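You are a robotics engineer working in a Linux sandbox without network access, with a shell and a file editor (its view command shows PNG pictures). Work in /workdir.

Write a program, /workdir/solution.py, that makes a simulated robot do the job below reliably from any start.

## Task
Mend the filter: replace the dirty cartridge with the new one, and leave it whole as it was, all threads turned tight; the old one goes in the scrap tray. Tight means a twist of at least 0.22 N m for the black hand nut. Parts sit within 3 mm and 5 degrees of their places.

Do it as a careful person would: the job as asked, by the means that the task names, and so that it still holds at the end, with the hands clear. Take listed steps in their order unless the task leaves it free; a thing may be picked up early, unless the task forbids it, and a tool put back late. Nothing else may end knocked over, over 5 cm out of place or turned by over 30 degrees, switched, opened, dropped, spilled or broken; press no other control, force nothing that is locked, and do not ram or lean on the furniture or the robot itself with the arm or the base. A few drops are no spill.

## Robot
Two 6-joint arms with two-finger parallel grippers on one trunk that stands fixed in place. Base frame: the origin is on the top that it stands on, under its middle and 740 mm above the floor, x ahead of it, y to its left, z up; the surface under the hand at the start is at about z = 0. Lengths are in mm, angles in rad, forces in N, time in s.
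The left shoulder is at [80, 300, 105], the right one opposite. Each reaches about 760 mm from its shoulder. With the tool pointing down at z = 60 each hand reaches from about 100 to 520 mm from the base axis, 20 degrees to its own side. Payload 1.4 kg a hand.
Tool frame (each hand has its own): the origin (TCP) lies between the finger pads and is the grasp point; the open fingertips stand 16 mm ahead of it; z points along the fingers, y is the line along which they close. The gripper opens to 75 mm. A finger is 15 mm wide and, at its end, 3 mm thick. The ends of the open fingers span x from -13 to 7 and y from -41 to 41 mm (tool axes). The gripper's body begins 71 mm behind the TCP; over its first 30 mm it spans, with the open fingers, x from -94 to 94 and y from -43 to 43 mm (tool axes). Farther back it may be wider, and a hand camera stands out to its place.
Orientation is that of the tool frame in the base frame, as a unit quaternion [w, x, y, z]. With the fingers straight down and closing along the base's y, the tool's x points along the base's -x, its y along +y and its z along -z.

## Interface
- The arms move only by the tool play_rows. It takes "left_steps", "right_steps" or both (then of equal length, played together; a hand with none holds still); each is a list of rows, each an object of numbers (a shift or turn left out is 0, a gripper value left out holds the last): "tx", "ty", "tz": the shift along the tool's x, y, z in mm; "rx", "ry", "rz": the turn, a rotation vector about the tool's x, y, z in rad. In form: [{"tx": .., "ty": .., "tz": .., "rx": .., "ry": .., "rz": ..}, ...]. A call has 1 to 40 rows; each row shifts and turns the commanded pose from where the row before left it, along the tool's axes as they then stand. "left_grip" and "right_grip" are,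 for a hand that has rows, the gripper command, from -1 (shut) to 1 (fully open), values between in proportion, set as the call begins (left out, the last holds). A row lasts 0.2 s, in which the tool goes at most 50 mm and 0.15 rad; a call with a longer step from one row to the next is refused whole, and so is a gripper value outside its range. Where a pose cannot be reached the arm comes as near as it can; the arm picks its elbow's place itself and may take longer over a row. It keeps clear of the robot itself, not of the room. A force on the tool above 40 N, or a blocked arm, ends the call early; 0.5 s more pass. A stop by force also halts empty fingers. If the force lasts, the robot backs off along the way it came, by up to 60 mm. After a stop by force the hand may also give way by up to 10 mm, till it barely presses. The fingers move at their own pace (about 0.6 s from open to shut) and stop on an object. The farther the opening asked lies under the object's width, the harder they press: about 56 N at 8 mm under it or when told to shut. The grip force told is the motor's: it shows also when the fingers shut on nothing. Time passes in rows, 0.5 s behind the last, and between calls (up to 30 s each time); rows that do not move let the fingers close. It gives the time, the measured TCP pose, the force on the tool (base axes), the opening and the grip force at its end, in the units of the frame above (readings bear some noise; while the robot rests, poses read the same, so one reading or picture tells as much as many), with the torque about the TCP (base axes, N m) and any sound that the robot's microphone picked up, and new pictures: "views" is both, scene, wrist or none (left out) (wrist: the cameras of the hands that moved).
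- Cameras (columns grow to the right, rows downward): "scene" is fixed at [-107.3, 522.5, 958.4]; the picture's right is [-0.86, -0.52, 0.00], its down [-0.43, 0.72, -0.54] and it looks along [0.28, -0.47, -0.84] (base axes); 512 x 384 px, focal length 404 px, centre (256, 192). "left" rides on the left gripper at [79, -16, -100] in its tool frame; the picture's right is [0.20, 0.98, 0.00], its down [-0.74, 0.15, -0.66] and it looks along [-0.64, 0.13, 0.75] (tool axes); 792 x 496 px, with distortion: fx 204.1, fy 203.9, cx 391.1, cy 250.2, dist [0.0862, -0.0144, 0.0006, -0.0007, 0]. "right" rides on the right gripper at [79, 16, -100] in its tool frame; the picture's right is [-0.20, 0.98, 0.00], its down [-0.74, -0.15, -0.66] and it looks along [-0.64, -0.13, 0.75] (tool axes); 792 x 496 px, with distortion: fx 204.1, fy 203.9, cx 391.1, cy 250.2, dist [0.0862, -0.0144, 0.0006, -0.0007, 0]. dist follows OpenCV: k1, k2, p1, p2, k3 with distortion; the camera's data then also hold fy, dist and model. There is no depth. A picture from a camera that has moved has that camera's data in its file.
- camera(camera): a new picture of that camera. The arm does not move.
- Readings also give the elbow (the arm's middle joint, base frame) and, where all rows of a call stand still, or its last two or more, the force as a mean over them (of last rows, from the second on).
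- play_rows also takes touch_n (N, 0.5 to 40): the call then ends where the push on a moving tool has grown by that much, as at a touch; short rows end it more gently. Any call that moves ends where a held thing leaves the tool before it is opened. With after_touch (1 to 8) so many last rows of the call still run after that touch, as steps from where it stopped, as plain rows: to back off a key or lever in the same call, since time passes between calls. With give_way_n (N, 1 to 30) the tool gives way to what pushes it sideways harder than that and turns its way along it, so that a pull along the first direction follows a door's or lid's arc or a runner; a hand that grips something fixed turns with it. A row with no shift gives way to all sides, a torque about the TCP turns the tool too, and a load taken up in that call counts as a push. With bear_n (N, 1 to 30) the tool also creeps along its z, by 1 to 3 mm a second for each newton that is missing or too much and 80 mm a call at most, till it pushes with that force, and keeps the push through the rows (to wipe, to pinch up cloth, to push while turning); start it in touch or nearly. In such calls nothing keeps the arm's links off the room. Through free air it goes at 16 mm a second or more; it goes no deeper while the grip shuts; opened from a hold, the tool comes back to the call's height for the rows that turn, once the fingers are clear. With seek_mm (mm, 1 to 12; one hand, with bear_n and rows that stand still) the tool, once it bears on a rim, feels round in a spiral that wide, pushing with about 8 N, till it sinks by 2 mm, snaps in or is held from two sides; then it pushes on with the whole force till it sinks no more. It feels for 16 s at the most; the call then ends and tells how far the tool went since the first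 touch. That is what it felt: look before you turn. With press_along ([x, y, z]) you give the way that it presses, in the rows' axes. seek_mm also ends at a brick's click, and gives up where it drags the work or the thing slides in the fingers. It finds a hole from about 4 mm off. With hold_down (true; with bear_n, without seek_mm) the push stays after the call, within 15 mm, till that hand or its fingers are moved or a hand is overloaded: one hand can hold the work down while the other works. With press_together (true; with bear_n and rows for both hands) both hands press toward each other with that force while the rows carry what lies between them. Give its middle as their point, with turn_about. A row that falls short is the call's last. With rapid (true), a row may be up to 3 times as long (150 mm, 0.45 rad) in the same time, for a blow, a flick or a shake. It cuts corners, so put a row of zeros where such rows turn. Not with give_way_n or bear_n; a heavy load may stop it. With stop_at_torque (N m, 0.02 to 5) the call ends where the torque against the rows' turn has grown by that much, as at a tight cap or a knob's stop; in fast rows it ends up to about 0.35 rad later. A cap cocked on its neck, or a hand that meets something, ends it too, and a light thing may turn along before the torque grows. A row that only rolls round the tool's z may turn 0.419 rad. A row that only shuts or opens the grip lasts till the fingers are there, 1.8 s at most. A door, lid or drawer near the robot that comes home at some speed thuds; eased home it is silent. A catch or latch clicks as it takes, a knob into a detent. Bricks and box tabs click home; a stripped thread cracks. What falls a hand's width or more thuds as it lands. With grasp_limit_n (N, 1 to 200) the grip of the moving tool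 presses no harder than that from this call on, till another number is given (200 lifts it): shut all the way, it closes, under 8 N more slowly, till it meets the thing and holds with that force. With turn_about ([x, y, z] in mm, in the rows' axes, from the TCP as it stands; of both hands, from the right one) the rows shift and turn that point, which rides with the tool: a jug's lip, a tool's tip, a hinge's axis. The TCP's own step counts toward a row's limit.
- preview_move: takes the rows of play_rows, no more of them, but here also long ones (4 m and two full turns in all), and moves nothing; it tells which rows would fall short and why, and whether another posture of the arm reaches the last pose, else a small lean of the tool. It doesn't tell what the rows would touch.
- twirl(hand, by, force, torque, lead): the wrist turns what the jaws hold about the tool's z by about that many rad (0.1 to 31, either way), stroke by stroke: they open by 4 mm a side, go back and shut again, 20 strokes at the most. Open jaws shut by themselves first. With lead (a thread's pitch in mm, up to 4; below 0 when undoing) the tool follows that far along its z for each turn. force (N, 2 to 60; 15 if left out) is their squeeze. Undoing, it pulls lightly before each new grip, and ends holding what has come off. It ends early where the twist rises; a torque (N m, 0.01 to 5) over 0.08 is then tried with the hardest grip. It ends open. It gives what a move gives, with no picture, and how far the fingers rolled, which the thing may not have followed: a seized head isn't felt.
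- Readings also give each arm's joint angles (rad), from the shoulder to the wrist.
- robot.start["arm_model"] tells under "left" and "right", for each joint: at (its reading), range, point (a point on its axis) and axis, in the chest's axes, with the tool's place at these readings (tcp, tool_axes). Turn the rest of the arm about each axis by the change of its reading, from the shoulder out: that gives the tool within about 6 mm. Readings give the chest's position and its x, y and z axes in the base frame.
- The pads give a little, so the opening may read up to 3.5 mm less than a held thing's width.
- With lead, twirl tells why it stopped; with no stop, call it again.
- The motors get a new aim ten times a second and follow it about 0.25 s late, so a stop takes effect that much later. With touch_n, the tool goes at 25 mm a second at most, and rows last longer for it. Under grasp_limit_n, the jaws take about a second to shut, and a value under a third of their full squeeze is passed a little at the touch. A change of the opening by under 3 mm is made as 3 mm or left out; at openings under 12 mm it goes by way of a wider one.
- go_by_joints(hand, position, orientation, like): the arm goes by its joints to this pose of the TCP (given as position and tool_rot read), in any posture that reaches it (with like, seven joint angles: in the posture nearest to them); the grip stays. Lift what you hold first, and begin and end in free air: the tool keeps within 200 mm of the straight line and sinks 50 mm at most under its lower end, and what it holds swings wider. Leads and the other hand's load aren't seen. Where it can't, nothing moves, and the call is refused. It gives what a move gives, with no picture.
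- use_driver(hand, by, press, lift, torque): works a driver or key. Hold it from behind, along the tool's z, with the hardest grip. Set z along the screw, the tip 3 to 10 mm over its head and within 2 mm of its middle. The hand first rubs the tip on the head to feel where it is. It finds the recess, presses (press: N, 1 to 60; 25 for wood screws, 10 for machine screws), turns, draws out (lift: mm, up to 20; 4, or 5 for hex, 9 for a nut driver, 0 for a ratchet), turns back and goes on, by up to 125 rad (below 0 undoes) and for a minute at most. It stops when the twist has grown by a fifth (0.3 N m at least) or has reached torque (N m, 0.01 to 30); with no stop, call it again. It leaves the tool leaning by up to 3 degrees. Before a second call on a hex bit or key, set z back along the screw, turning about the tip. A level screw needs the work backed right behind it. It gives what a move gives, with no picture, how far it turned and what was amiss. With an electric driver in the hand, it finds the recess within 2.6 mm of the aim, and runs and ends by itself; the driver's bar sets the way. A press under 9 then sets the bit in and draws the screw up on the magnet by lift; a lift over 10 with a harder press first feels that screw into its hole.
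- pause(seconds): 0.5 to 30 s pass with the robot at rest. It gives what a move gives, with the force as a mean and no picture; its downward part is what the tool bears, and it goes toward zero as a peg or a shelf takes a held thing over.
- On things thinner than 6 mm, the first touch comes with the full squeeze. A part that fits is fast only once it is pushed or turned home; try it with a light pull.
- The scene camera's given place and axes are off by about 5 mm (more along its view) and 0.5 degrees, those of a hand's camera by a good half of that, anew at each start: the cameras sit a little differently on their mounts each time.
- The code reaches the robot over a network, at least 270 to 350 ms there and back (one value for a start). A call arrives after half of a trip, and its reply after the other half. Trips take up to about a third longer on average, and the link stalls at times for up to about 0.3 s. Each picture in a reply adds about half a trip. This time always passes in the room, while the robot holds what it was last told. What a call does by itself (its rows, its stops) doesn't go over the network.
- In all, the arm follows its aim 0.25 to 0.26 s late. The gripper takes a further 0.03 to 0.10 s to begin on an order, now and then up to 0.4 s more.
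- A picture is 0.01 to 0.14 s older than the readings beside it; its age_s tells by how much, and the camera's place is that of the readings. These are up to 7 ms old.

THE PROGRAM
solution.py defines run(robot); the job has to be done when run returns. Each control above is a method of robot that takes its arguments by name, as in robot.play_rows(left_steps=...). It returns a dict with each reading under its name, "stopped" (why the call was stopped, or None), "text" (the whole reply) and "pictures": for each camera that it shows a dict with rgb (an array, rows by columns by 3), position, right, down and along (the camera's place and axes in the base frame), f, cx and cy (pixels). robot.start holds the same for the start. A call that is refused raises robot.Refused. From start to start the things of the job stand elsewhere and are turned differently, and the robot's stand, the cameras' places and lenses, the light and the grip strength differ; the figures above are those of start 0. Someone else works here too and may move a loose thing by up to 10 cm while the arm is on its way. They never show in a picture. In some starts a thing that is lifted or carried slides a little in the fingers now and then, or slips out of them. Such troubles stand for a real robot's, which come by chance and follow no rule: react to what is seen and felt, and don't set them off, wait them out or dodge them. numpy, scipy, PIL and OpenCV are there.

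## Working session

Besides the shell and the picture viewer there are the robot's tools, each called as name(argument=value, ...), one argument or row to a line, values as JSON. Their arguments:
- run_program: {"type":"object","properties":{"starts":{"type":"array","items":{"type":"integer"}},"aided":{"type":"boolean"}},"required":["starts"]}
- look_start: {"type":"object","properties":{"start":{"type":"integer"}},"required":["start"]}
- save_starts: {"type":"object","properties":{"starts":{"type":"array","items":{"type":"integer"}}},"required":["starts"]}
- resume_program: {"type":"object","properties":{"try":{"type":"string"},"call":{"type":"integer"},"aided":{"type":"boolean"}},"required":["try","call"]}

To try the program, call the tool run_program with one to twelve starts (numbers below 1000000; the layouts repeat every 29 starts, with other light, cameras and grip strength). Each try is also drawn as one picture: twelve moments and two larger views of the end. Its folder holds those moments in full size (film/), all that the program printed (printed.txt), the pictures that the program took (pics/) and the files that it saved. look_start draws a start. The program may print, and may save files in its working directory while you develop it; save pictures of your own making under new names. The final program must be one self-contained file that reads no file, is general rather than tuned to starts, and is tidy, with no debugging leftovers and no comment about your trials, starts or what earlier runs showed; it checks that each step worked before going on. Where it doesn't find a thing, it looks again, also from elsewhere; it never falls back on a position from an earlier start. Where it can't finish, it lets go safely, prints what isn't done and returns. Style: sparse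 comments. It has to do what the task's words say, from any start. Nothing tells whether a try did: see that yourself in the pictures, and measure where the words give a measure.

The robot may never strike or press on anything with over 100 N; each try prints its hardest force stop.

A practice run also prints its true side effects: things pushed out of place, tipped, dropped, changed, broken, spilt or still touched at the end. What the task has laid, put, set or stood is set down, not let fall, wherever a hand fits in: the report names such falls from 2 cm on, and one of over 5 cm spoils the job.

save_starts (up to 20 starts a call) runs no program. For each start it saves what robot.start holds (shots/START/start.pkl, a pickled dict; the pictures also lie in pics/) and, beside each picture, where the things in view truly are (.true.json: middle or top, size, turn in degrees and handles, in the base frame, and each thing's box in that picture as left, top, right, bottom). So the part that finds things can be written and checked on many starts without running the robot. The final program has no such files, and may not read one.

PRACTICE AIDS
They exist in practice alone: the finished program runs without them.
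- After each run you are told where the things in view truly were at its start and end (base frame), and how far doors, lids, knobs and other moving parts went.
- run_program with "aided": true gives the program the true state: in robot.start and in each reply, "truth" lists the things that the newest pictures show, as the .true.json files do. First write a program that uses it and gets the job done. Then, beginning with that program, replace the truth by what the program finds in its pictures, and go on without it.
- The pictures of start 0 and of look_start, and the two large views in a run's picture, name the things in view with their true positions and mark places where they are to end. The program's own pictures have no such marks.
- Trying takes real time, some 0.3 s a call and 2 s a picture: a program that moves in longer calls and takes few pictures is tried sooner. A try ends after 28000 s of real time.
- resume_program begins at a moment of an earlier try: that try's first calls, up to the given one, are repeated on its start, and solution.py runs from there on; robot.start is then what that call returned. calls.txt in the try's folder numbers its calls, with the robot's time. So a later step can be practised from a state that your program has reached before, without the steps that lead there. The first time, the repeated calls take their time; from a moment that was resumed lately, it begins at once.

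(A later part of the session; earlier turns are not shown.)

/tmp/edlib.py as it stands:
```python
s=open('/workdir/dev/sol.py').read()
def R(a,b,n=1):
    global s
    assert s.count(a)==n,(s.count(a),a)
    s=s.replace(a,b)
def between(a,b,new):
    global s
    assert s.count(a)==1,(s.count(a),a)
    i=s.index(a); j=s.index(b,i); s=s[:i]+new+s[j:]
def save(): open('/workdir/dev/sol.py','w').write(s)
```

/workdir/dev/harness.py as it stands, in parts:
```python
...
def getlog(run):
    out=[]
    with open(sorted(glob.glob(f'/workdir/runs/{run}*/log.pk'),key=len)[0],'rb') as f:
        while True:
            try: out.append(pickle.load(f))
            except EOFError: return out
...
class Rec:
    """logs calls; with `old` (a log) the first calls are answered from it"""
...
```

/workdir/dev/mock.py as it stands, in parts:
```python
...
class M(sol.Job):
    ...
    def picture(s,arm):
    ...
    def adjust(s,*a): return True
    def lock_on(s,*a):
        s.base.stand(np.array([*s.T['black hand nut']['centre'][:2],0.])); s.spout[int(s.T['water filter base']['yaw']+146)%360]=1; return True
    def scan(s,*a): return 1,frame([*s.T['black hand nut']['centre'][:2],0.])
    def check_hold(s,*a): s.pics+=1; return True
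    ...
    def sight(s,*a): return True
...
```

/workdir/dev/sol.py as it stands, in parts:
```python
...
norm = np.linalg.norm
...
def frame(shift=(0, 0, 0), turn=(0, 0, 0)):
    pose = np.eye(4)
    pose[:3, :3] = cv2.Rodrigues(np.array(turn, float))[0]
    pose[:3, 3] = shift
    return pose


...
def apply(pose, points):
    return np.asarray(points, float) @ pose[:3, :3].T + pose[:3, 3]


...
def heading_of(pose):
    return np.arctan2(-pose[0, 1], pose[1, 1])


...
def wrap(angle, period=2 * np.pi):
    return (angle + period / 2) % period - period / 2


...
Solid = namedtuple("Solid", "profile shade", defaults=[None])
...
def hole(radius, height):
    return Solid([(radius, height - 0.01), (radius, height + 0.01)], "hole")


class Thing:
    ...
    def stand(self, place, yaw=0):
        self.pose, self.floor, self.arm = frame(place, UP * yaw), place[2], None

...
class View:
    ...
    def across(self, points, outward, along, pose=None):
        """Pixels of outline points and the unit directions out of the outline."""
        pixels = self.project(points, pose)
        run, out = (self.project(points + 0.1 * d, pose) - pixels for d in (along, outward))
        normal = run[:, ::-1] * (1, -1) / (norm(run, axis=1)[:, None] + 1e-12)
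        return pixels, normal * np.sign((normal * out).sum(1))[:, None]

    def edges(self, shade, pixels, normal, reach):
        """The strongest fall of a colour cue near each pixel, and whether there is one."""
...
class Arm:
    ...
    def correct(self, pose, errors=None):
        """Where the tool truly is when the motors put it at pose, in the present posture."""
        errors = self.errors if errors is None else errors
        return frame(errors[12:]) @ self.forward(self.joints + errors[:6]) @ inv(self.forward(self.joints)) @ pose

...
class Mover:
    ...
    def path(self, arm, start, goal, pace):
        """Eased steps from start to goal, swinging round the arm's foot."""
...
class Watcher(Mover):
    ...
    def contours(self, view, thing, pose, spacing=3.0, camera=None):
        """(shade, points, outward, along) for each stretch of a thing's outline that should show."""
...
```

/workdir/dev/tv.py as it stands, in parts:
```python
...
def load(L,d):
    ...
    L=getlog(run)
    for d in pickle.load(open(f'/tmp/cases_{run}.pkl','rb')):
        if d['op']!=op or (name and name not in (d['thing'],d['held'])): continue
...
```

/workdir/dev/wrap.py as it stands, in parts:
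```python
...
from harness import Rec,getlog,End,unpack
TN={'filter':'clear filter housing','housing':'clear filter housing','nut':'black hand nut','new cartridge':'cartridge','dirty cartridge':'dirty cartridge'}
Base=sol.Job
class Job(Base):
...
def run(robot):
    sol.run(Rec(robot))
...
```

```bash
cd /workdir/dev; cat > dump.py <<'E'
"""python dump.py RUN : replays RUN with the code it ran with and stores the state before each look"""
import sys,importlib; sys.path.insert(0,'/workdir/dev')
S=importlib.import_module('sol_'+sys.argv[1][:3]); sys.modules['sol']=S
import wrap,pickle,io,contextlib,numpy as np
from harness import *
out=[]
J=wrap.Job; J.out='/tmp/dbg'; depth=[0]
J.debug=lambda *a:None
def hook(op):
    old=getattr(J,op)
    def f(s,*a):
        view=[x for x in a if isinstance(x,S.View)]
        arm=[x for x in a if isinstance(x,S.Arm)]; arm=arm[0] if arm else s.busy
        th=[x for x in a if isinstance(x,S.Thing)]
        d=dict(op=op,n=s.robot.n+(not view),state=s.state.copy(),doubt=s.doubt.copy(),side=arm.side,thing=th[0].name if th else None,held=arm.held and arm.held.name,step=6-len(s.steps),
               things={t.name:dict(pose=t.pose,in_hand=t.in_hand,taken=t.taken,seat=t.seat,floor=t.floor,pitch=t.pitch,tumbled=t.tumbled) for t in s.things},riders=[t.name for t in s.base.riders],guess=a[-1] if op=='level_on_rod' else None,tray=s.tray,bare=s.bare.copy() if op=='sight' else None)
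        depth[0]+=1
        try: r=old(s,*a)
        finally: depth[0]-=1
        d['result']=r; d['after']={t.name:dict(pose=t.pose,in_hand=t.in_hand) for t in s.things}; d['truths']=dict(s.robot.truths)
        if not depth[0]: out.append(d)
        return r
    setattr(J,op,f)
for op in ('check_hold','sight','level_on_rod','see_tray'): hook(op)
with contextlib.redirect_stdout(io.StringIO()):
    try: S.run(Rec(None,getlog(sys.argv[1]),int(sys.argv[2]) if sys.argv[2:] else None))
    except End: pass
pickle.dump(out,open(f'/tmp/cases_{sys.argv[1]}.pkl','wb')); print(sys.argv[1],len(out))
E
time (for s in 1 6 8; do python dump.py 019_start$s; done & python dump.py 019_start15; python dump.py 019_start24 460; wait)
```

```text
019_start15 75
019_start1 83
019_start6 75
019_start24 112
019_start8 88
real	1m35.285s
user	2m54.464s
sys	0m0.927s
```

```bash
cd /workdir/dev; cat > nutfit.py <<'E'
import sys; runs=sys.argv[1:]; sys.argv=['','x']
from tv import *
from scipy.optimize import least_squares
Job.debug=lambda *a:None
rows=[]
for run in runs:
    L=getlog(run)
    for d in pickle.load(open(f'/tmp/cases_{run}.pkl','rb')):
        if d['op']!='sight' or d['thing']!='filter' or 'nut' not in d['riders'] or d['step'] or d['things']['nut']['seat']!=144: continue
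        j,T,arm=load(L,d); v=j.picture(arm); j.base.riders.remove(j.nut); nut=j.nut
        nut.stand(j.base.place*FLAT+UP*144)
        if not j.adjust(arm,v,j.base,FIXED): continue
        pose=j.base.pose@frame(UP*144); cam=inv(pose)@v.pose; out={}
        for shade,P,o,a in j.contours(v,nut,pose,1.5):
            px,nrm=v.across(P,o,a,cam); e,f=v.edges(shade,px,nrm,3)
            mm=((e-px)*nrm).sum(1)*norm(P-cam[:3,3],axis=1)/204/ (1/np.cos(np.arctan(norm(px-v.centre,axis=1)/204))**1.5)
            g=np.where(shade=='hole','hole',np.where(abs(P[:,2]-17)<.01,'top',np.where((abs(P[:,2]-4.9)<.01)&(np.hypot(*P[:,:2].T)>15),'bot',np.where(np.hypot(*P[:,:2].T)>15,'side','collar'))))
            for k in set(g): 
                m=(g==k)&f
                if m.sum()>2: out[k]=round(float(np.median(mm[m])),2)
        eye=cam[:3,3]-UP*10
        print(run[4:],d['n'],'dist %.0f elev %.0f'%(norm(eye),np.degrees(np.arcsin(eye[2]/norm(eye)))),{k:out.get(k) for k in ('top','bot','side','hole','collar')})
E
python nutfit.py 019_start1 019_start6 019_start8 019_start15 019_start24
```

```text
start1 6 dist 185 elev 37 {'top': 0.63, 'bot': 0.2, 'side': 0.82, 'hole': -0.45, 'collar': None}
start1 8 dist 189 elev 36 {'top': 0.02, 'bot': 0.37, 'side': 0.6, 'hole': -0.23, 'collar': None}
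start1 10 dist 177 elev 24 {'top': 0.48, 'bot': 0.13, 'side': 0.69, 'hole': -0.34, 'collar': None}
start1 12 dist 171 elev 41 {'top': 0.05, 'bot': 0.15, 'side': 0.69, 'hole': -0.25, 'collar': None}
start1 21 dist 177 elev 40 {'top': 0.14, 'bot': 0.06, 'side': 0.4, 'hole': -0.39, 'collar': None}
start1 23 dist 178 elev 39 {'top': 0.36, 'bot': 0.19, 'side': 0.65, 'hole': -0.38, 'collar': None}
start1 25 dist 182 elev 23 {'top': 0.64, 'bot': -0.03, 'side': 0.57, 'hole': -0.38, 'collar': None}
start1 27 dist 163 elev 43 {'top': -0.01, 'bot': 0.31, 'side': 0.74, 'hole': -0.43, 'collar': None}
start1 33 dist 159 elev 40 {'top': 0.17, 'bot': 0.19, 'side': 0.76, 'hole': -0.37, 'collar': None}
start1 36 dist 137 elev 29 {'top': 0.35, 'bot': 0.33, 'side': 0.66, 'hole': -0.47, 'collar': None}
start6 6 dist 170 elev 39 {'top': 0.7, 'bot': 0.08, 'side': 0.66, 'hole': -0.35, 'collar': None}
start6 8 dist 169 elev 43 {'top': 0.1, 'bot': 0.16, 'side': 0.56, 'hole': -0.15, 'collar': None}
start6 10 dist 173 elev 24 {'top': 0.56, 'bot': 0.08, 'side': 0.71, 'hole': -0.35, 'collar': None}
start6 12 dist 157 elev 46 {'top': 0.06, 'bot': 0.08, 'side': 0.55, 'hole': -0.18, 'collar': None}
start6 21 dist 181 elev 41 {'top': 0.19, 'bot': -0.0, 'side': 0.41, 'hole': -0.3, 'collar': None}
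start6 23 dist 181 elev 40 {'top': 0.5, 'bot': 0.37, 'side': 0.67, 'hole': -0.29, 'collar': None}
start6 25 dist 185 elev 24 {'top': 0.72, 'bot': 0.06, 'side': 0.57, 'hole': -0.61, 'collar': None}
start6 27 dist 167 elev 44 {'top': 0.08, 'bot': 0.19, 'side': 0.74, 'hole': -0.1, 'collar': None}
start6 33 dist 164 elev 44 {'top': 0.16, 'bot': 0.15, 'side': 0.57, 'hole': -0.21, 'collar': None}
start6 36 dist 139 elev 34 {'top': 0.3, 'bot': 0.13, 'side': 0.66, 'hole': -0.38, 'collar': None}
start8 6 dist 180 elev 40 {'top': 0.05, 'bot': -0.12, 'side': 0.49, 'hole': -0.24, 'collar': None}
start8 8 dist 180 elev 41 {'top': 0.54, 'bot': 0.29, 'side': 0.77, 'hole': -0.37, 'collar': None}
start8 10 dist 185 elev 24 {'top': 0.89, 'bot': 0.01, 'side': 0.56, 'hole': -0.74, 'collar': None}
start8 12 dist 165 elev 44 {'top': 0.3, 'bot': 0.07, 'side': 0.66, 'hole': -0.35, 'collar': None}
start8 21 dist 181 elev 40 {'top': 0.89, 'bot': 0.25, 'side': 0.8, 'hole': -0.17, 'collar': None}
start8 23 dist 182 elev 41 {'top': 0.08, 'bot': 0.2, 'side': 0.64, 'hole': -0.28, 'collar': None}
start8 25 dist 187 elev 24 {'top': 0.59, 'bot': 0.14, 'side': 0.77, 'hole': -0.69, 'collar': None}
start8 27 dist 168 elev 44 {'top': 0.22, 'bot': 0.23, 'side': 0.75, 'hole': -0.25, 'collar': None}
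start8 33 dist 165 elev 42 {'top': 0.35, 'bot': 0.19, 'side': 0.72, 'hole': -0.2, 'collar': None}
start8 36 dist 141 elev 30 {'top': 0.4, 'bot': 0.36, 'side': 0.76, 'hole': -0.29, 'collar': None}
start15 6 dist 176 elev 40 {'top': 0.27, 'bot': 0.17, 'side': 0.53, 'hole': -0.38, 'collar': None}
start15 8 dist 179 elev 40 {'top': 0.56, 'bot': 0.07, 'side': 0.76, 'hole': -0.36, 'collar': None}
start15 10 dist 182 elev 24 {'top': 0.16, 'bot': 0.05, 'side': 0.44, 'hole': -0.54, 'collar': None}
start15 12 dist 162 elev 44 {'top': 0.08, 'bot': 0.2, 'side': 0.52, 'hole': -0.13, 'collar': None}
start15 21 dist 177 elev 39 {'top': 0.46, 'bot': 0.24, 'side': 0.78, 'hole': -0.31, 'collar': None}
start15 23 dist 178 elev 40 {'top': -0.02, 'bot': 0.3, 'side': 0.56, 'hole': -0.28, 'collar': None}
start15 25 dist 183 elev 23 {'top': 0.51, 'bot': 0.03, 'side': 0.74, 'hole': -0.63, 'collar': None}
start15 27 dist 162 elev 43 {'top': 0.15, 'bot': 0.22, 'side': 0.61, 'hole': -0.3, 'collar': None}
start15 33 dist 159 elev 43 {'top': 0.16, 'bot': 0.14, 'side': 0.64, 'hole': -0.23, 'collar': None}
start15 36 dist 137 elev 32 {'top': 0.35, 'bot': 0.15, 'side': 0.73, 'hole': -0.28, 'collar': None}
start24 6 dist 173 elev 39 {'top': 0.35, 'bot': 0.21, 'side': 0.69, 'hole': -0.23, 'collar': None}
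start24 8 dist 174 elev 41 {'top': 0.17, 'bot': 0.4, 'side': 0.72, 'hole': -0.27, 'collar': None}
start24 10 dist 180 elev 23 {'top': 0.41, 'bot': 0.09, 'side': 0.6, 'hole': -0.27, 'collar': None}
start24 12 dist 160 elev 43 {'top': -0.15, 'bot': 0.49, 'side': 0.7, 'hole': -0.09, 'collar': None}
start24 21 dist 171 elev 41 {'top': 0.28, 'bot': 0.12, 'side': 0.67, 'hole': -0.19, 'collar': None}
start24 23 dist 174 elev 41 {'top': 0.51, 'bot': 0.33, 'side': 0.81, 'hole': -0.16, 'collar': None}
start24 25 dist 177 elev 24 {'top': 0.27, 'bot': 0.24, 'side': 0.73, 'hole': -0.25, 'collar': None}
start24 27 dist 159 elev 45 {'top': 0.21, 'bot': 0.09, 'side': 0.64, 'hole': -0.02, 'collar': None}
start24 33 dist 155 elev 45 {'top': 0.21, 'bot': 0.03, 'side': 0.75, 'hole': -0.02, 'collar': None}
start24 36 dist 132 elev 34 {'top': 0.25, 'bot': 0.01, 'side': 0.68, 'hole': -0.07, 'collar': None}
```

```bash
cd /tmp; cat > e2.py <<'E'
from edlib import *
R('''Solid([(10, 0), (10, 4.9)], "dark"),
                         Solid([(17.1, 4.9), (17.1, 17)], "dark"), hole(4.2, 0), hole(4.2, 17), pitches=(0, 1, 2))''','''Solid([(10, 0), (10, 5.1)], "dark"),
                         Solid([(17.75, 5.1), (17.75, 16.9)], "dark"), hole(3.9, 0), hole(3.9, 16.9), pitches=(0, 1, 2))''')
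save()
E
python e2.py; cd /workdir/dev; cat > rel.py <<'E'
"""python rel.py NAME runs: held part against the filter, estimate minus truth (along heading, across, z)"""
import sys; NAME=sys.argv[1]; runs=sys.argv[2:]; sys.argv=['','x']
from tv import *
Job.debug=lambda *a:None
for run in runs:
    L=getlog(run); out=[]
    for d in pickle.load(open(f'/tmp/cases_{run}.pkl','rb')):
        if d['op']!='check_hold' or d['held']!=NAME or d['step']<3: continue
        j,T,arm=load(L,d); t=T[NAME]
        if norm((t.place-j.base.place)[:2])>15: continue
        v=j.picture(arm)
        with contextlib.redirect_stdout(io.StringIO()):
            for k in range(2): ok=j.check_hold(arm,v); 
            ok=ok and j.sight(arm,j.base,v)
        p=(arm.correct(v.hand)@t.in_hand)[:3,3]; h=heading_of(arm.pose); tr=d['truths']
        if NAME=='nut': ref=np.array(tr['clear filter housing']['centre'][:2])
        else: ref=np.array(L[0][2]['truth'][[x['name'] for x in L[0][2]['truth']].index('black hand nut')]['centre'][:2])
        c=np.array(tr[TN[NAME]]['centre'])
        e=(p-j.base.place)[:2]-(c[:2]-ref)
        out.append([p[2],e@[np.cos(h),np.sin(h)],e@[-np.sin(h),np.cos(h)],p[2]-(c[2]-t.height/2),ok])
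    print(run); print(np.array(out).round(1).T)
E
python rel.py nut 019_start1 019_start6 019_start8 019_start15 019_start24
```

```text
019_start1
[[168.4 158.1 155.8 155.9 157.  156.6]
 [ -2.1  -4.5  -3.1  -2.9  -3.1  -2.7]
 [  0.7   0.3   0.1  -0.1   0.6   0.3]
 [  0.9   2.5   1.3   1.4   1.4   1.1]
 [  1.    1.    1.    1.    1.    1. ]]
019_start6
[[163.9 155.4]
 [ -0.7  -1.2]
 [  0.    0.5]
 [  0.4   0.8]
 [  1.    1. ]]
019_start8
[[166.9 166.3 167.7 156.6 156.  156.6 155.1 155.4]
 [ -2.5  -2.5  -2.4  -3.   -1.6  -1.5  -2.4   0.7]
 [ -1.7  -0.2  -0.1  -0.3  -1.2  -1.4  -0.2  -1.5]
 [  2.4   2.7   2.2   3.1   1.5   2.    2.6   1.8]
 [  1.    1.    1.    1.    1.    1.    1.    1. ]]
019_start15
[[167.8 156.5]
 [  0.9   1.6]
 [ -0.3   0.8]
 [  1.3   1. ]
 [  1.    1. ]]
019_start24
[[166.4 155.8 156.5 156.3 155.4 156.4 168.2 165.9 156.6 157.1 156.8 156.8 156.9 166.8]
 [  0.1  -0.8  -1.   -0.4  -0.8  -0.2  -0.3  -0.3  -0.4  -1.1  -0.3  -0.2   0.    0.2]
 [ -1.4  -1.4  -1.2  -1.6  -1.2  -0.9  -0.   -0.7  -1.4  -1.1  -1.1  -0.9  -0.9   0.4]
 [ -0.1   0.2   1.    0.7  -0.2  -0.1   1.6   0.4   0.    0.5   0.3   0.2   0.4   1.3]
 [  1.    1.    1.    1.    1.    1.    1.    1.    1.    1.    1.    1.    1.    1. ]]
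```

```bash
cd /workdir/dev; cat > rel2.py <<'E'
import sys; NAME='nut'; runs=sys.argv[1:]; sys.argv=['','x']
from tv import *
Job.debug=lambda *a:None
for run in runs:
    L=getlog(run); out=[]
    for d in pickle.load(open(f'/tmp/cases_{run}.pkl','rb')):
        if d['op']!='check_hold' or d['held']!=NAME or d['step']<3: continue
        row=[]
        for spread in (FIXED,(2,2,2,.005,.005)):
            j,T,arm=load(L,d); t=T[NAME]
            if norm((t.place-j.base.place)[:2])>15: break
            v=j.picture(arm)
            with contextlib.redirect_stdout(io.StringIO()):
                for k in range(2): ok=j.check_hold(arm,v); 
                ok=ok and j.adjust(arm,v,j.base,spread)
            p=(arm.correct(v.hand)@t.in_hand)[:3,3]; h=heading_of(arm.pose); tr=d['truths']
            ref=np.array(tr['clear filter housing']['centre'][:2]); c=np.array(tr[TN[NAME]]['centre'])
            b=apply(j.base.pose,UP*152)
            e=(p-b)[:2]-(c[:2]-ref); ez=p[2]-b[2]+152-(c[2]-8.5)
            ray=p+UP*10-v.pose[:3,3]; e2=e-ray[:2]/ray[2]*ez
            row+=[e@[np.cos(h),np.sin(h)],ez,e2@[np.cos(h),np.sin(h)]]
        else: out.append(row)
    print(run,np.mean(out,0).round(1),np.std(out,0).round(1))
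E
python rel2.py 019_start1 019_start6 019_start8 019_start15 019_start24
```

```text
019_start1 [-2.5  1.4  0.3 -2.4  1.3  0.3] [0.7 0.5 0.3 0.7 0.4 0.3]
019_start6 [-0.3  0.7  0.7 -0.3  0.6  0.6] [0.3 0.2 0.  0.2 0.2 0. ]
019_start8 [-1.8  1.8  1.2 -1.7  1.6  1. ] [1.1 0.4 0.9 1.1 0.4 0.9]
019_start15 [0.9 0.5 1.7 1.1 0.2 1.3] [0.3 0.1 0.1 0.3 0.2 0.1]
019_start24 [-0.   0.3  0.5  0.   0.2  0.4] [0.3 0.4 0.7 0.3 0.4 0.7]
```

```bash
cd /workdir/dev; grep -n "base.place + UP\|base.place \* FLAT" sol.py | cut -c1-190; n=$(grep -n "^thread" ../runs/019_start15/printed.txt | cut -d: -f1); sed -n "$((n-12)),$((n+3))p" ../runs/019_start15/printed.txt | cut -c1-150;  n=$(grep -n "^thread" ../runs/019_start6/printed.txt | cut -d: -f1); sed -n "$((n-12)),$((n+3))p" ../runs/019_start6/printed.txt | cut -c1-150
```

```text
740:        offs = norm(middles - view.project(self.base.place + UP * 125), axis=1)
793:        thing.stand(self.base.place * FLAT + UP * guess)
795:        thing.stand(self.base.place * FLAT + UP * guess)
959:            if self.lock_on(arm, view) or self.pick_out(arm, view, self.base, self.base.place * FLAT, 220):
1045:        return self.base.place + UP * thing.seat if thing in self.base.riders else thing.place
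1056:                end = self.tray[:3, 3] if thing is self.old else self.base.place + UP * thing.home
1076:            self.settle(arm, thing.carried(self.base.place + UP * thing.place[2], heading_of(arm.pose)), tries=1)
1077:            self.move(arm, thing.carried(self.base.place + UP * CARRY, heading_of(arm.pose)), pace=9)
1129:        return spin(arm.foot, swing / arm.distance(self.base.place)) @ thing.carried(self.base.place + UP * CARRY, heading)
1156:        self.pass_rod(arm, thing.carried(self.base.place + UP * CARRY, heading))
1210:            return thing.carried(self.base.place + UP * level, heading)
1229:        heading = self.stance(arm, thing, self.base.place + UP * thing.home, thing.lean)[1]
1249:        return self.nut.grasp(self.base.place + UP * self.nut.seat, heading, tilt)
1282:                self.hold(arm, self.nut, self.base.place + UP * (arm.pose[2, 3] - self.base.place[2] - self.nut.grip.level))
1307:        heading = self.stance(arm, nut, self.base.place + UP * ROD_TOP, tilt)[1]
267 t682 l 2  p [124.9  49.6 189.9] h1.01 F [ 0.7 -0.2 -0.5] M [-0.05  0.01 -0.03] w 34.3 27.0 
268 t684 l 3 {'touch_n': 8} p [125.6  52.  178. ] h1.01 F [-0.3 -2.4  0.6] M [ 0.01  0.02 -0.01] w 34.3 26.6 
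hold 0.58 0.64 [ 2.01 -0.54 -0.89  0.01 -0.2  -0.  ]
269   see nut n 46 match 0.80 med 0.21 surprise 0 at [128.3  50.3 157.6] tilt [-0.1 -0.4] truth [129.0, 55.0, 164.0] 155.0 1 
269   see filter n 162 match 0.89 med 0.37 surprise 4 at [129.2  49.1   0.7] tilt [ 0.1 -0. ] truth [129.0, 54.0, 87.0] 30.0 0 
270 t686 l 2  p [126.3  51.2 178.5] h1.01 F [-0.7  2.4 -2.4] M [0.   0.   0.03] w 34.3 27.1 
271 t689 l 9 {'touch_n': 4} p [124.7  51.5 173.9] h1.01 F [ 0.9 -1.8  3.3] M [0.09 0.07 0.02] w 34.3 27.0 stopped in row 7 (left hand): the force on t
272 t690 l 2  p [125.1  51.4 173.8] h1.00 F [-0.6  2.2 -0.4] M [-0.02  0.03  0.03] w 34.3 27.1 
273 t691 l 4 {'touch_n': 4} p [124.2  51.3 174.1] h1.00 F [ 0.2  0.5 -2.5] M [-0.02  0.01 -0.01] w 34.3 26.8 stopped in row 3 (left hand): the force o
274 t693 l 2  p [124.2  51.3 174. ] h1.01 F [-0.3 -0.3  0.6] M [-0.07  0.15 -0.05] w 34.3 27.1 
275 t698 l 21  p [132.1  52.8 172.4] h-1.00 F [-2.9  3.7 -0.4] M [-0.35 -0.17  0.08] w 34.3 26.7 
276 t699 l 3  p [132.5  52.4 173.6] h-1.01 F [ -2.4   1.8 -16.4] M [-0.22 -0.05  0.03] w 34.3 25.9 
thread 151.71336177572252 1.177311698509385
277 t700 l 2  p [132.   52.9 172.9] h-1.01 F [-0.3 -1.2  1.3] M [ 0.01 -0.08  0.04] w 34.3 27.3 
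278 t702 l 2 {'grip': 0.25} p [133.1  51.1 172.9] h-1.01 F [ 0.5 -0.3 -0.7] M [0.07 0.03 0.02] w 47.2 0.0 
279 t706 l 16  p [127.6  48.7 172.9] h1.00 F [ 1.8  0.5 -0.4] M [ 0.02  0.01 -0.05] w 47.2 0.1 
274 t661 r 1  p [196.9 -66.6 190.7] h1.00 F [1.9 2.  0.3] M [0.06 0.01 0.03] w 33.9 27.9 
275 t662 r 3 {'touch_n': 8} p [197.4 -67.4 179.2] h1.01 F [0.5 1.1 2.1] M [0.02 0.05 0.02] w 33.9 27.5 
hold 0.6 0.58 [ 1.95  0.64  0.27  0.01 -0.06 -0.  ]
276   see nut n 50 match 0.91 med 0.20 surprise 0 at [195.7 -66.8 156.6] tilt [0.3 0.7] truth [188.0, -62.0, 163.0] 155.0 1 
276   see filter n 158 match 0.93 med 0.31 surprise 3 at [196.6 -65.5   0. ] tilt [ 0.2 -0.1] truth [190.0, -64.0, 87.0] 30.0 0 
277 t665 r 2  p [197.8 -67.7 179.8] h1.01 F [1.4 1.3 1.3] M [0.01 0.02 0.  ] w 33.9 28.6 
278 t667 r 8 {'touch_n': 4} p [198.5 -68.9 175.7] h1.01 F [0.4 0.9 2.8] M [-0.12  0.11 -0.03] w 33.9 27.9 stopped in row 6 (right hand): the force on 
279 t668 r 2  p [198.5 -68.9 175.7] h1.01 F [1.1 0.8 2.3] M [-0.14  0.12  0.01] w 33.9 28.3 
280 t670 r 5 {'touch_n': 4} p [198.7 -68.8 175.8] h1.01 F [-2.1 -2.7 -3.4] M [ 0.15 -0.09  0.  ] w 33.9 28.3 stopped in row 3 (right hand): the force 
281 t671 r 2  p [198.9 -69.  175.8] h1.01 F [2.5 1.1 2.1] M [-0.15  0.01 -0.07] w 33.9 27.8 
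282 t676 r 21  p [193.1 -65.8 175.1] h-1.00 F [-1.9 -4.5  1.1] M [ 0.28 -0.08  0.04] w 33.9 28.3 
283 t677 r 3  p [192.5 -64.9 176.4] h-1.01 F [  0.9  -4.1 -16.3] M [ 0.21 -0.08  0.01] w 33.9 28.6 
thread 152.2013366401939 1.3584192105490729
284 t678 r 2  p [192.6 -65.5 175.3] h-1.00 F [1.3 0.6 4.2] M [-0.22  0.07  0.01] w 33.9 27.9 
285 t680 r 2 {'grip': 0.25} p [193.2 -64.8 175.5] h-1.00 F [0.7 2.  1.3] M [-0.04  0.   -0.03] w 47.0 0.0 
286 t684 r 16  p [198.7 -66.  172.7] h1.01 F [-1.6 -1.9 -2.2] M [-0.01 -0.06 -0.03] w 47.0 0.1 
```

```bash
cd /workdir; sed -n 228,290p runs/019_start24/printed.txt | cut -c1-170
```

```text
==== STEP fit the new cartridge call 188
189 t503 l 14  p [248.9 415.1 216. ] h0.01 F [-0.2 -1.3 -1.7] M [ 0.03 -0.03  0.04] w 74.8 0.0 
take new cartridge pitch 0 True right [ 293. -232.   -3.] tilt 30.0 turn -0.0 merit 40 spout 3
190 t507 r 17 {'grip': 1.0} p [ 287.8 -233.5  200. ] h0.00 F [0.9 0.  1.9] M [-0.02  0.01 -0.01] w 75.1 0.0 
191   see new cartridge n 111 match 0.95 med 0.19 surprise 4 at [ 297.3 -231.7   -2.3] tilt [-0.1  0.2] truth [293.0, -228.0, 45.0] 0.0 0 
192 t511 r 6  p [ 294.1 -233.1  110.1] h0.00 F [-0.5 -0.1  1.5] M [-0.02  0.08 -0.04] w 75.1 0.0 
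193   see new cartridge n 182 match 0.93 med 0.28 surprise 3 at [ 297.9 -232.1   -2.2] tilt [0.1 0.2] truth [293.0, -228.0, 45.0] 0.0 0 
194 t515 r 8 {'touch_n': 10} p [ 292.5 -233.1   72.4] h0.00 F [1.5 0.6 1.8] M [ 0.    0.03 -0.02] w 75.1 0.1 
195 t516 r 2  p [ 293.6 -233.3   70.6] h0.00 F [0.9 0.7 1.1] M [0.02 0.02 0.01] w 75.1 0.1 
196   see new cartridge n 214 match 0.72 med 0.42 surprise 2 at [ 297.8 -231.7   -1.3] tilt [ 0.2 -0.1] truth [293.0, -228.0, 45.0] 0.0 0 
197 t519 r 2 {'grasp_limit_n': 25, 'grip': -1.0} p [ 295.1 -233.    70.9] h0.01 F [-0.3 -0.3  0.1] M [-0.01 -0.02 -0.01] w 55.6 20.5 
198 t521 r 4  p [ 293.9 -233.3   88.6] h0.00 F [ 1.4 -0.5 -2.3] M [-0.01 -0.04 -0.02] w 55.6 20.6 
hold 0.86 0.86 [-0.  0.  0.  0.  0. -0.]
199   see new cartridge n 164 match 0.85 med 0.32 surprise 0 at [ 297.1 -232.8   17.9] tilt [0.6 0.1] truth [292.0, -230.0, 64.0] 19.0 0 
200 t525 r 24  p [ 296.  -233.1  215.5] h0.01 F [-0.2  0.7 -0.7] M [-0.02 -0.02 -0.01] w 43.7 0.1 stopped in row 7 (right hand): the held thing left the tool; the command
201 t526 r 2  p [ 296.2 -233.3  215.4] h0.01 F [0.1 1.3 0.1] M [ 0.01 -0.01 -0.05] w 19.7 0.1 
Setback with the new cartridge: the new cartridge left the fingers
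202 t528 r 2 {'grip': 1.0} p [ 296.1 -233.   215.4] h0.01 F [0.  0.1 1.1] M [ 0.01 -0.02  0.02] w 74.8 0.1 
203 t529 r 1  p [ 296.1 -233.   215.4] h0.01 F [0.  0.  0.4] M [-0.03 -0.01 -0.01] w 74.8 0.0 
204 t531 r 6  p [ 308.8 -194.8  200.2] h0.00 F [-2.1 -0.9 -2. ] M [ 0.05 -0.01  0.  ] w 74.8 0.0 
search new cartridge [(0.85, [274.0, -245.0], 0, 0), (0.49, [273.0, -246.0], -4, 1)]
205   see new cartridge n 73 match 0.93 med 0.15 surprise 7 at [ 274.5 -245.4   -2.1] tilt [-0.   0.5] truth [270.0, -242.0, 45.0] 0.0 0 
take new cartridge pitch 0 True right [ 275. -245.   -2.] tilt 25.0 turn -0.0 merit 40 spout 3
206 t541 r 5 {'grip': 1.0} p [ 269.7 -246.1  200.5] h-0.00 F [1.  0.2 2. ] M [0.03 0.01 0.02] w 74.8 0.0 
search new cartridge [(0.89, [274.0, -246.0], 0, 0), (0.4, [239.0, -254.0], 13, 1)]
207   see new cartridge n 114 match 0.94 med 0.17 surprise 5 at [ 274.6 -246.5   -2.3] tilt [0.  0.3] truth [270.0, -242.0, 45.0] 0.0 0 
208 t547 r 6  p [ 271.2 -248.1  109.2] h0.00 F [1.  1.  1.6] M [-0.02  0.07 -0.05] w 74.8 0.1 
search new cartridge [(0.9, [274.0, -245.0], 0, 0), (0.53, [359.0, -237.0], 84, 1)]
209   see new cartridge n 177 match 0.94 med 0.32 surprise 2 at [ 274.6 -245.8   -1.7] tilt [0.1 0.2] truth [270.0, -242.0, 45.0] 0.0 0 
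210 t554 r 8 {'touch_n': 10} p [ 271.1 -246.9   74. ] h0.01 F [ 0.3 -0.1  1. ] M [0.   0.04 0.  ] w 74.8 0.0 
211 t555 r 2  p [ 270.7 -245.9   71.4] h0.00 F [-0.5 -1.1  2.9] M [-0.03  0.07  0.01] w 74.8 0.0 
212   see new cartridge n 213 match 0.73 med 0.30 surprise 2 at [ 274.5 -244.5   -1.4] tilt [0.2 0.1] truth [270.0, -242.0, 45.0] 0.0 0 
213 t559 r 2 {'grasp_limit_n': 25, 'grip': -1.0} p [ 271.9 -245.9   70.3] h0.00 F [1.  0.4 0.5] M [-0.03  0.04  0.02] w 55.1 21.1 
214 t560 r 4  p [ 271.3 -245.7   89.4] h0.00 F [-0.1  0.4 -3.3] M [ 0.   -0.06  0.02] w 55.1 21.1 
hold 0.88 0.88 [ 0.  0.  0.  0. -0. -0.]
215   see new cartridge n 159 match 0.81 med 0.26 surprise 0 at [ 273.7 -245.4   18.3] tilt [0.5 0.4] truth [269.0, -243.0, 64.0] 19.0 0 
216 t568 r 24  p [ 176.9 -111.9  239. ] h-0.00 F [-0.6 -1.3 -1.9] M [-0.04  0.    0.  ] w 55.1 20.4 
hold 0.82 0.81 [-0.6  -0.14 -0.39 -0.    0.   -0.  ]
217   see new cartridge n 143 match 0.62 med 0.33 surprise 0 at [ 179.7 -109.   167.5] tilt [-0.5  0.7] truth [170.0, -110.0, 213.0] 167.0 1 
217   see filter n 87 match 0.95 med 0.20 surprise 9 at [160.8 -31.5  -1.4] tilt [-0.   0.1] truth [221.0, -502.0, 57.0] 0.0 0 
218 t575 r 17 {'touch_n': 8} p [161.  -35.1 238.4] h0.00 F [-0.4 -1.6 -2.8] M [ 0.03  0.   -0.03] w 55.1 20.9 
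hold 0.88 0.88 [-0.49 -0.03 -0.32 -0.01  0.01  0.  ]
219   see new cartridge n 160 match 0.69 med 0.23 surprise 0 at [162.2 -31.4 167. ] tilt [ 0.3 -0.1] truth [153.0, -34.0, 212.0] 167.0 0 
219   see filter n 70 match 1.00 med 0.10 surprise 12 at [159.1 -31.1  -1.3] tilt [-0.  0.] truth [221.0, -502.0, 57.0] 0.0 0 
220 t578 r 2  p [158.8 -33.7 238.7] h0.01 F [-0.2 -1.4 -3.1] M [0.01 0.03 0.02] w 55.1 20.9 
221 t584 r 23 {'touch_n': 8} p [158.  -33.4 124.5] h-0.00 F [-0.5  2.5  1.2] M [-0.04  0.03  0.01] w 55.1 20.4 
hold 0.85 0.85 [-0.45  0.16 -0.32  0.    0.    0.  ]
222   see new cartridge n 86 match 0.78 med 0.29 surprise 0 at [159.3 -29.6  53. ] tilt [ 0.4 -0.2] truth [151.0, -32.0, 98.0] 52.0 1 
222   see filter n 132 match 0.96 med 0.12 surprise 2 at [160.1 -31.1  -0.5] tilt [ 0. -0.] truth [221.0, -502.0, 57.0] 0.0 0 
223 t587 r 2  p [158.6 -32.9 125.4] h-0.00 F [ 1.3  0.5 -3.1] M [0.06 0.04 0.  ] w 55.1 26.6 
224 t589 r 2  p [159.6 -32.9 126.4] h0.00 F [-0.3 -2.1 -1.9] M [ 0.05 -0.01 -0.02] w 55.1 27.3 
225 t590 r 2  p [159.7 -33.4 126.6] h0.00 F [0.4 1.4 0.7] M [ 0.04  0.01 -0.04] w 55.1 26.4 
226 t594 r 16 {'touch_n': 6} p [158.  -35.1 101.9] h0.00 F [-0.7 -1.2  0.1] M [ 0.04 -0.05  0.02] w 55.1 26.8 stopped in row 14 (right hand): the force on the tool change
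227 t595 r 2  p [158.5 -35.  102.4] h-0.00 F [-1.2 -2.8 -1.2] M [ 0.02 -0.02 -0.02] w 55.1 26.6 
228 t596 r 4 {'touch_n': 6} p [158.2 -34.9 102.3] h0.00 F [-1.3 -3.3  0.5] M [0.   0.01 0.01] w 55.1 26.3 stopped in row 3 (right hand): the force on the tool changed by 
229 t598 r 2  p [158.3 -34.9 102.3] h0.00 F [-1.4 -2.3 -0.1] M [ 0.02 -0.02  0.01] w 55.1 26.3 
230 t599 r 2 {'grip': 1.0} p [158.1 -34.6 102.3] h0.00 F [-0.6 -2.5 -0.7] M [-0.02 -0.01 -0.02] w 75.1 0.1 
231 t601 r 5  p [157.9 -33.7 146.6] h0.01 F [-0.2 -3.1 -2.2] M [ 0.06 -0.05  0.06] w 75.1 0.0 
232   see filter n 104 match 0.98 med 0.12 surprise 5 at [159.3 -30.8  -0.9] tilt [ 0. -0.] truth [221.0, -502.0, 57.0] 0.0 0 
232   see new cartridge n 90 match 0.92 med 0.21 surprise 1 at [159.8 -30.2  29.6] tilt [-0.1 -0.8] truth [152.0, -33.0, 75.0] 30.0 0 
==== STEP put the housing back call 232
take housing pitch 0 True right [ 220. -504.   -0.] tilt 35.0 turn 0.0 merit 42 spout 3
233 t610 r 33 {'grip': 1.0} p [ 214.5 -500.6  200.3] h0.00 F [ 1.2 -2.1  1.8] M [0.02 0.02 0.02] w 75.1 0.1 
```

```bash
cd /workdir; wc -l dev/sol.py; cat /tmp/edlib.py
```

```text
1353 dev/sol.py
s=open('/workdir/dev/sol.py').read()
def R(a,b,n=1):
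    global s
    assert s.count(a)==n,(s.count(a),a)
    s=s.replace(a,b)
def between(a,b,new):
    global s
    assert s.count(a)==1,(s.count(a),a)
    i=s.index(a); j=s.index(b,i); s=s[:i]+new+s[j:]
def save(): open('/workdir/dev/sol.py','w').write(s)
```

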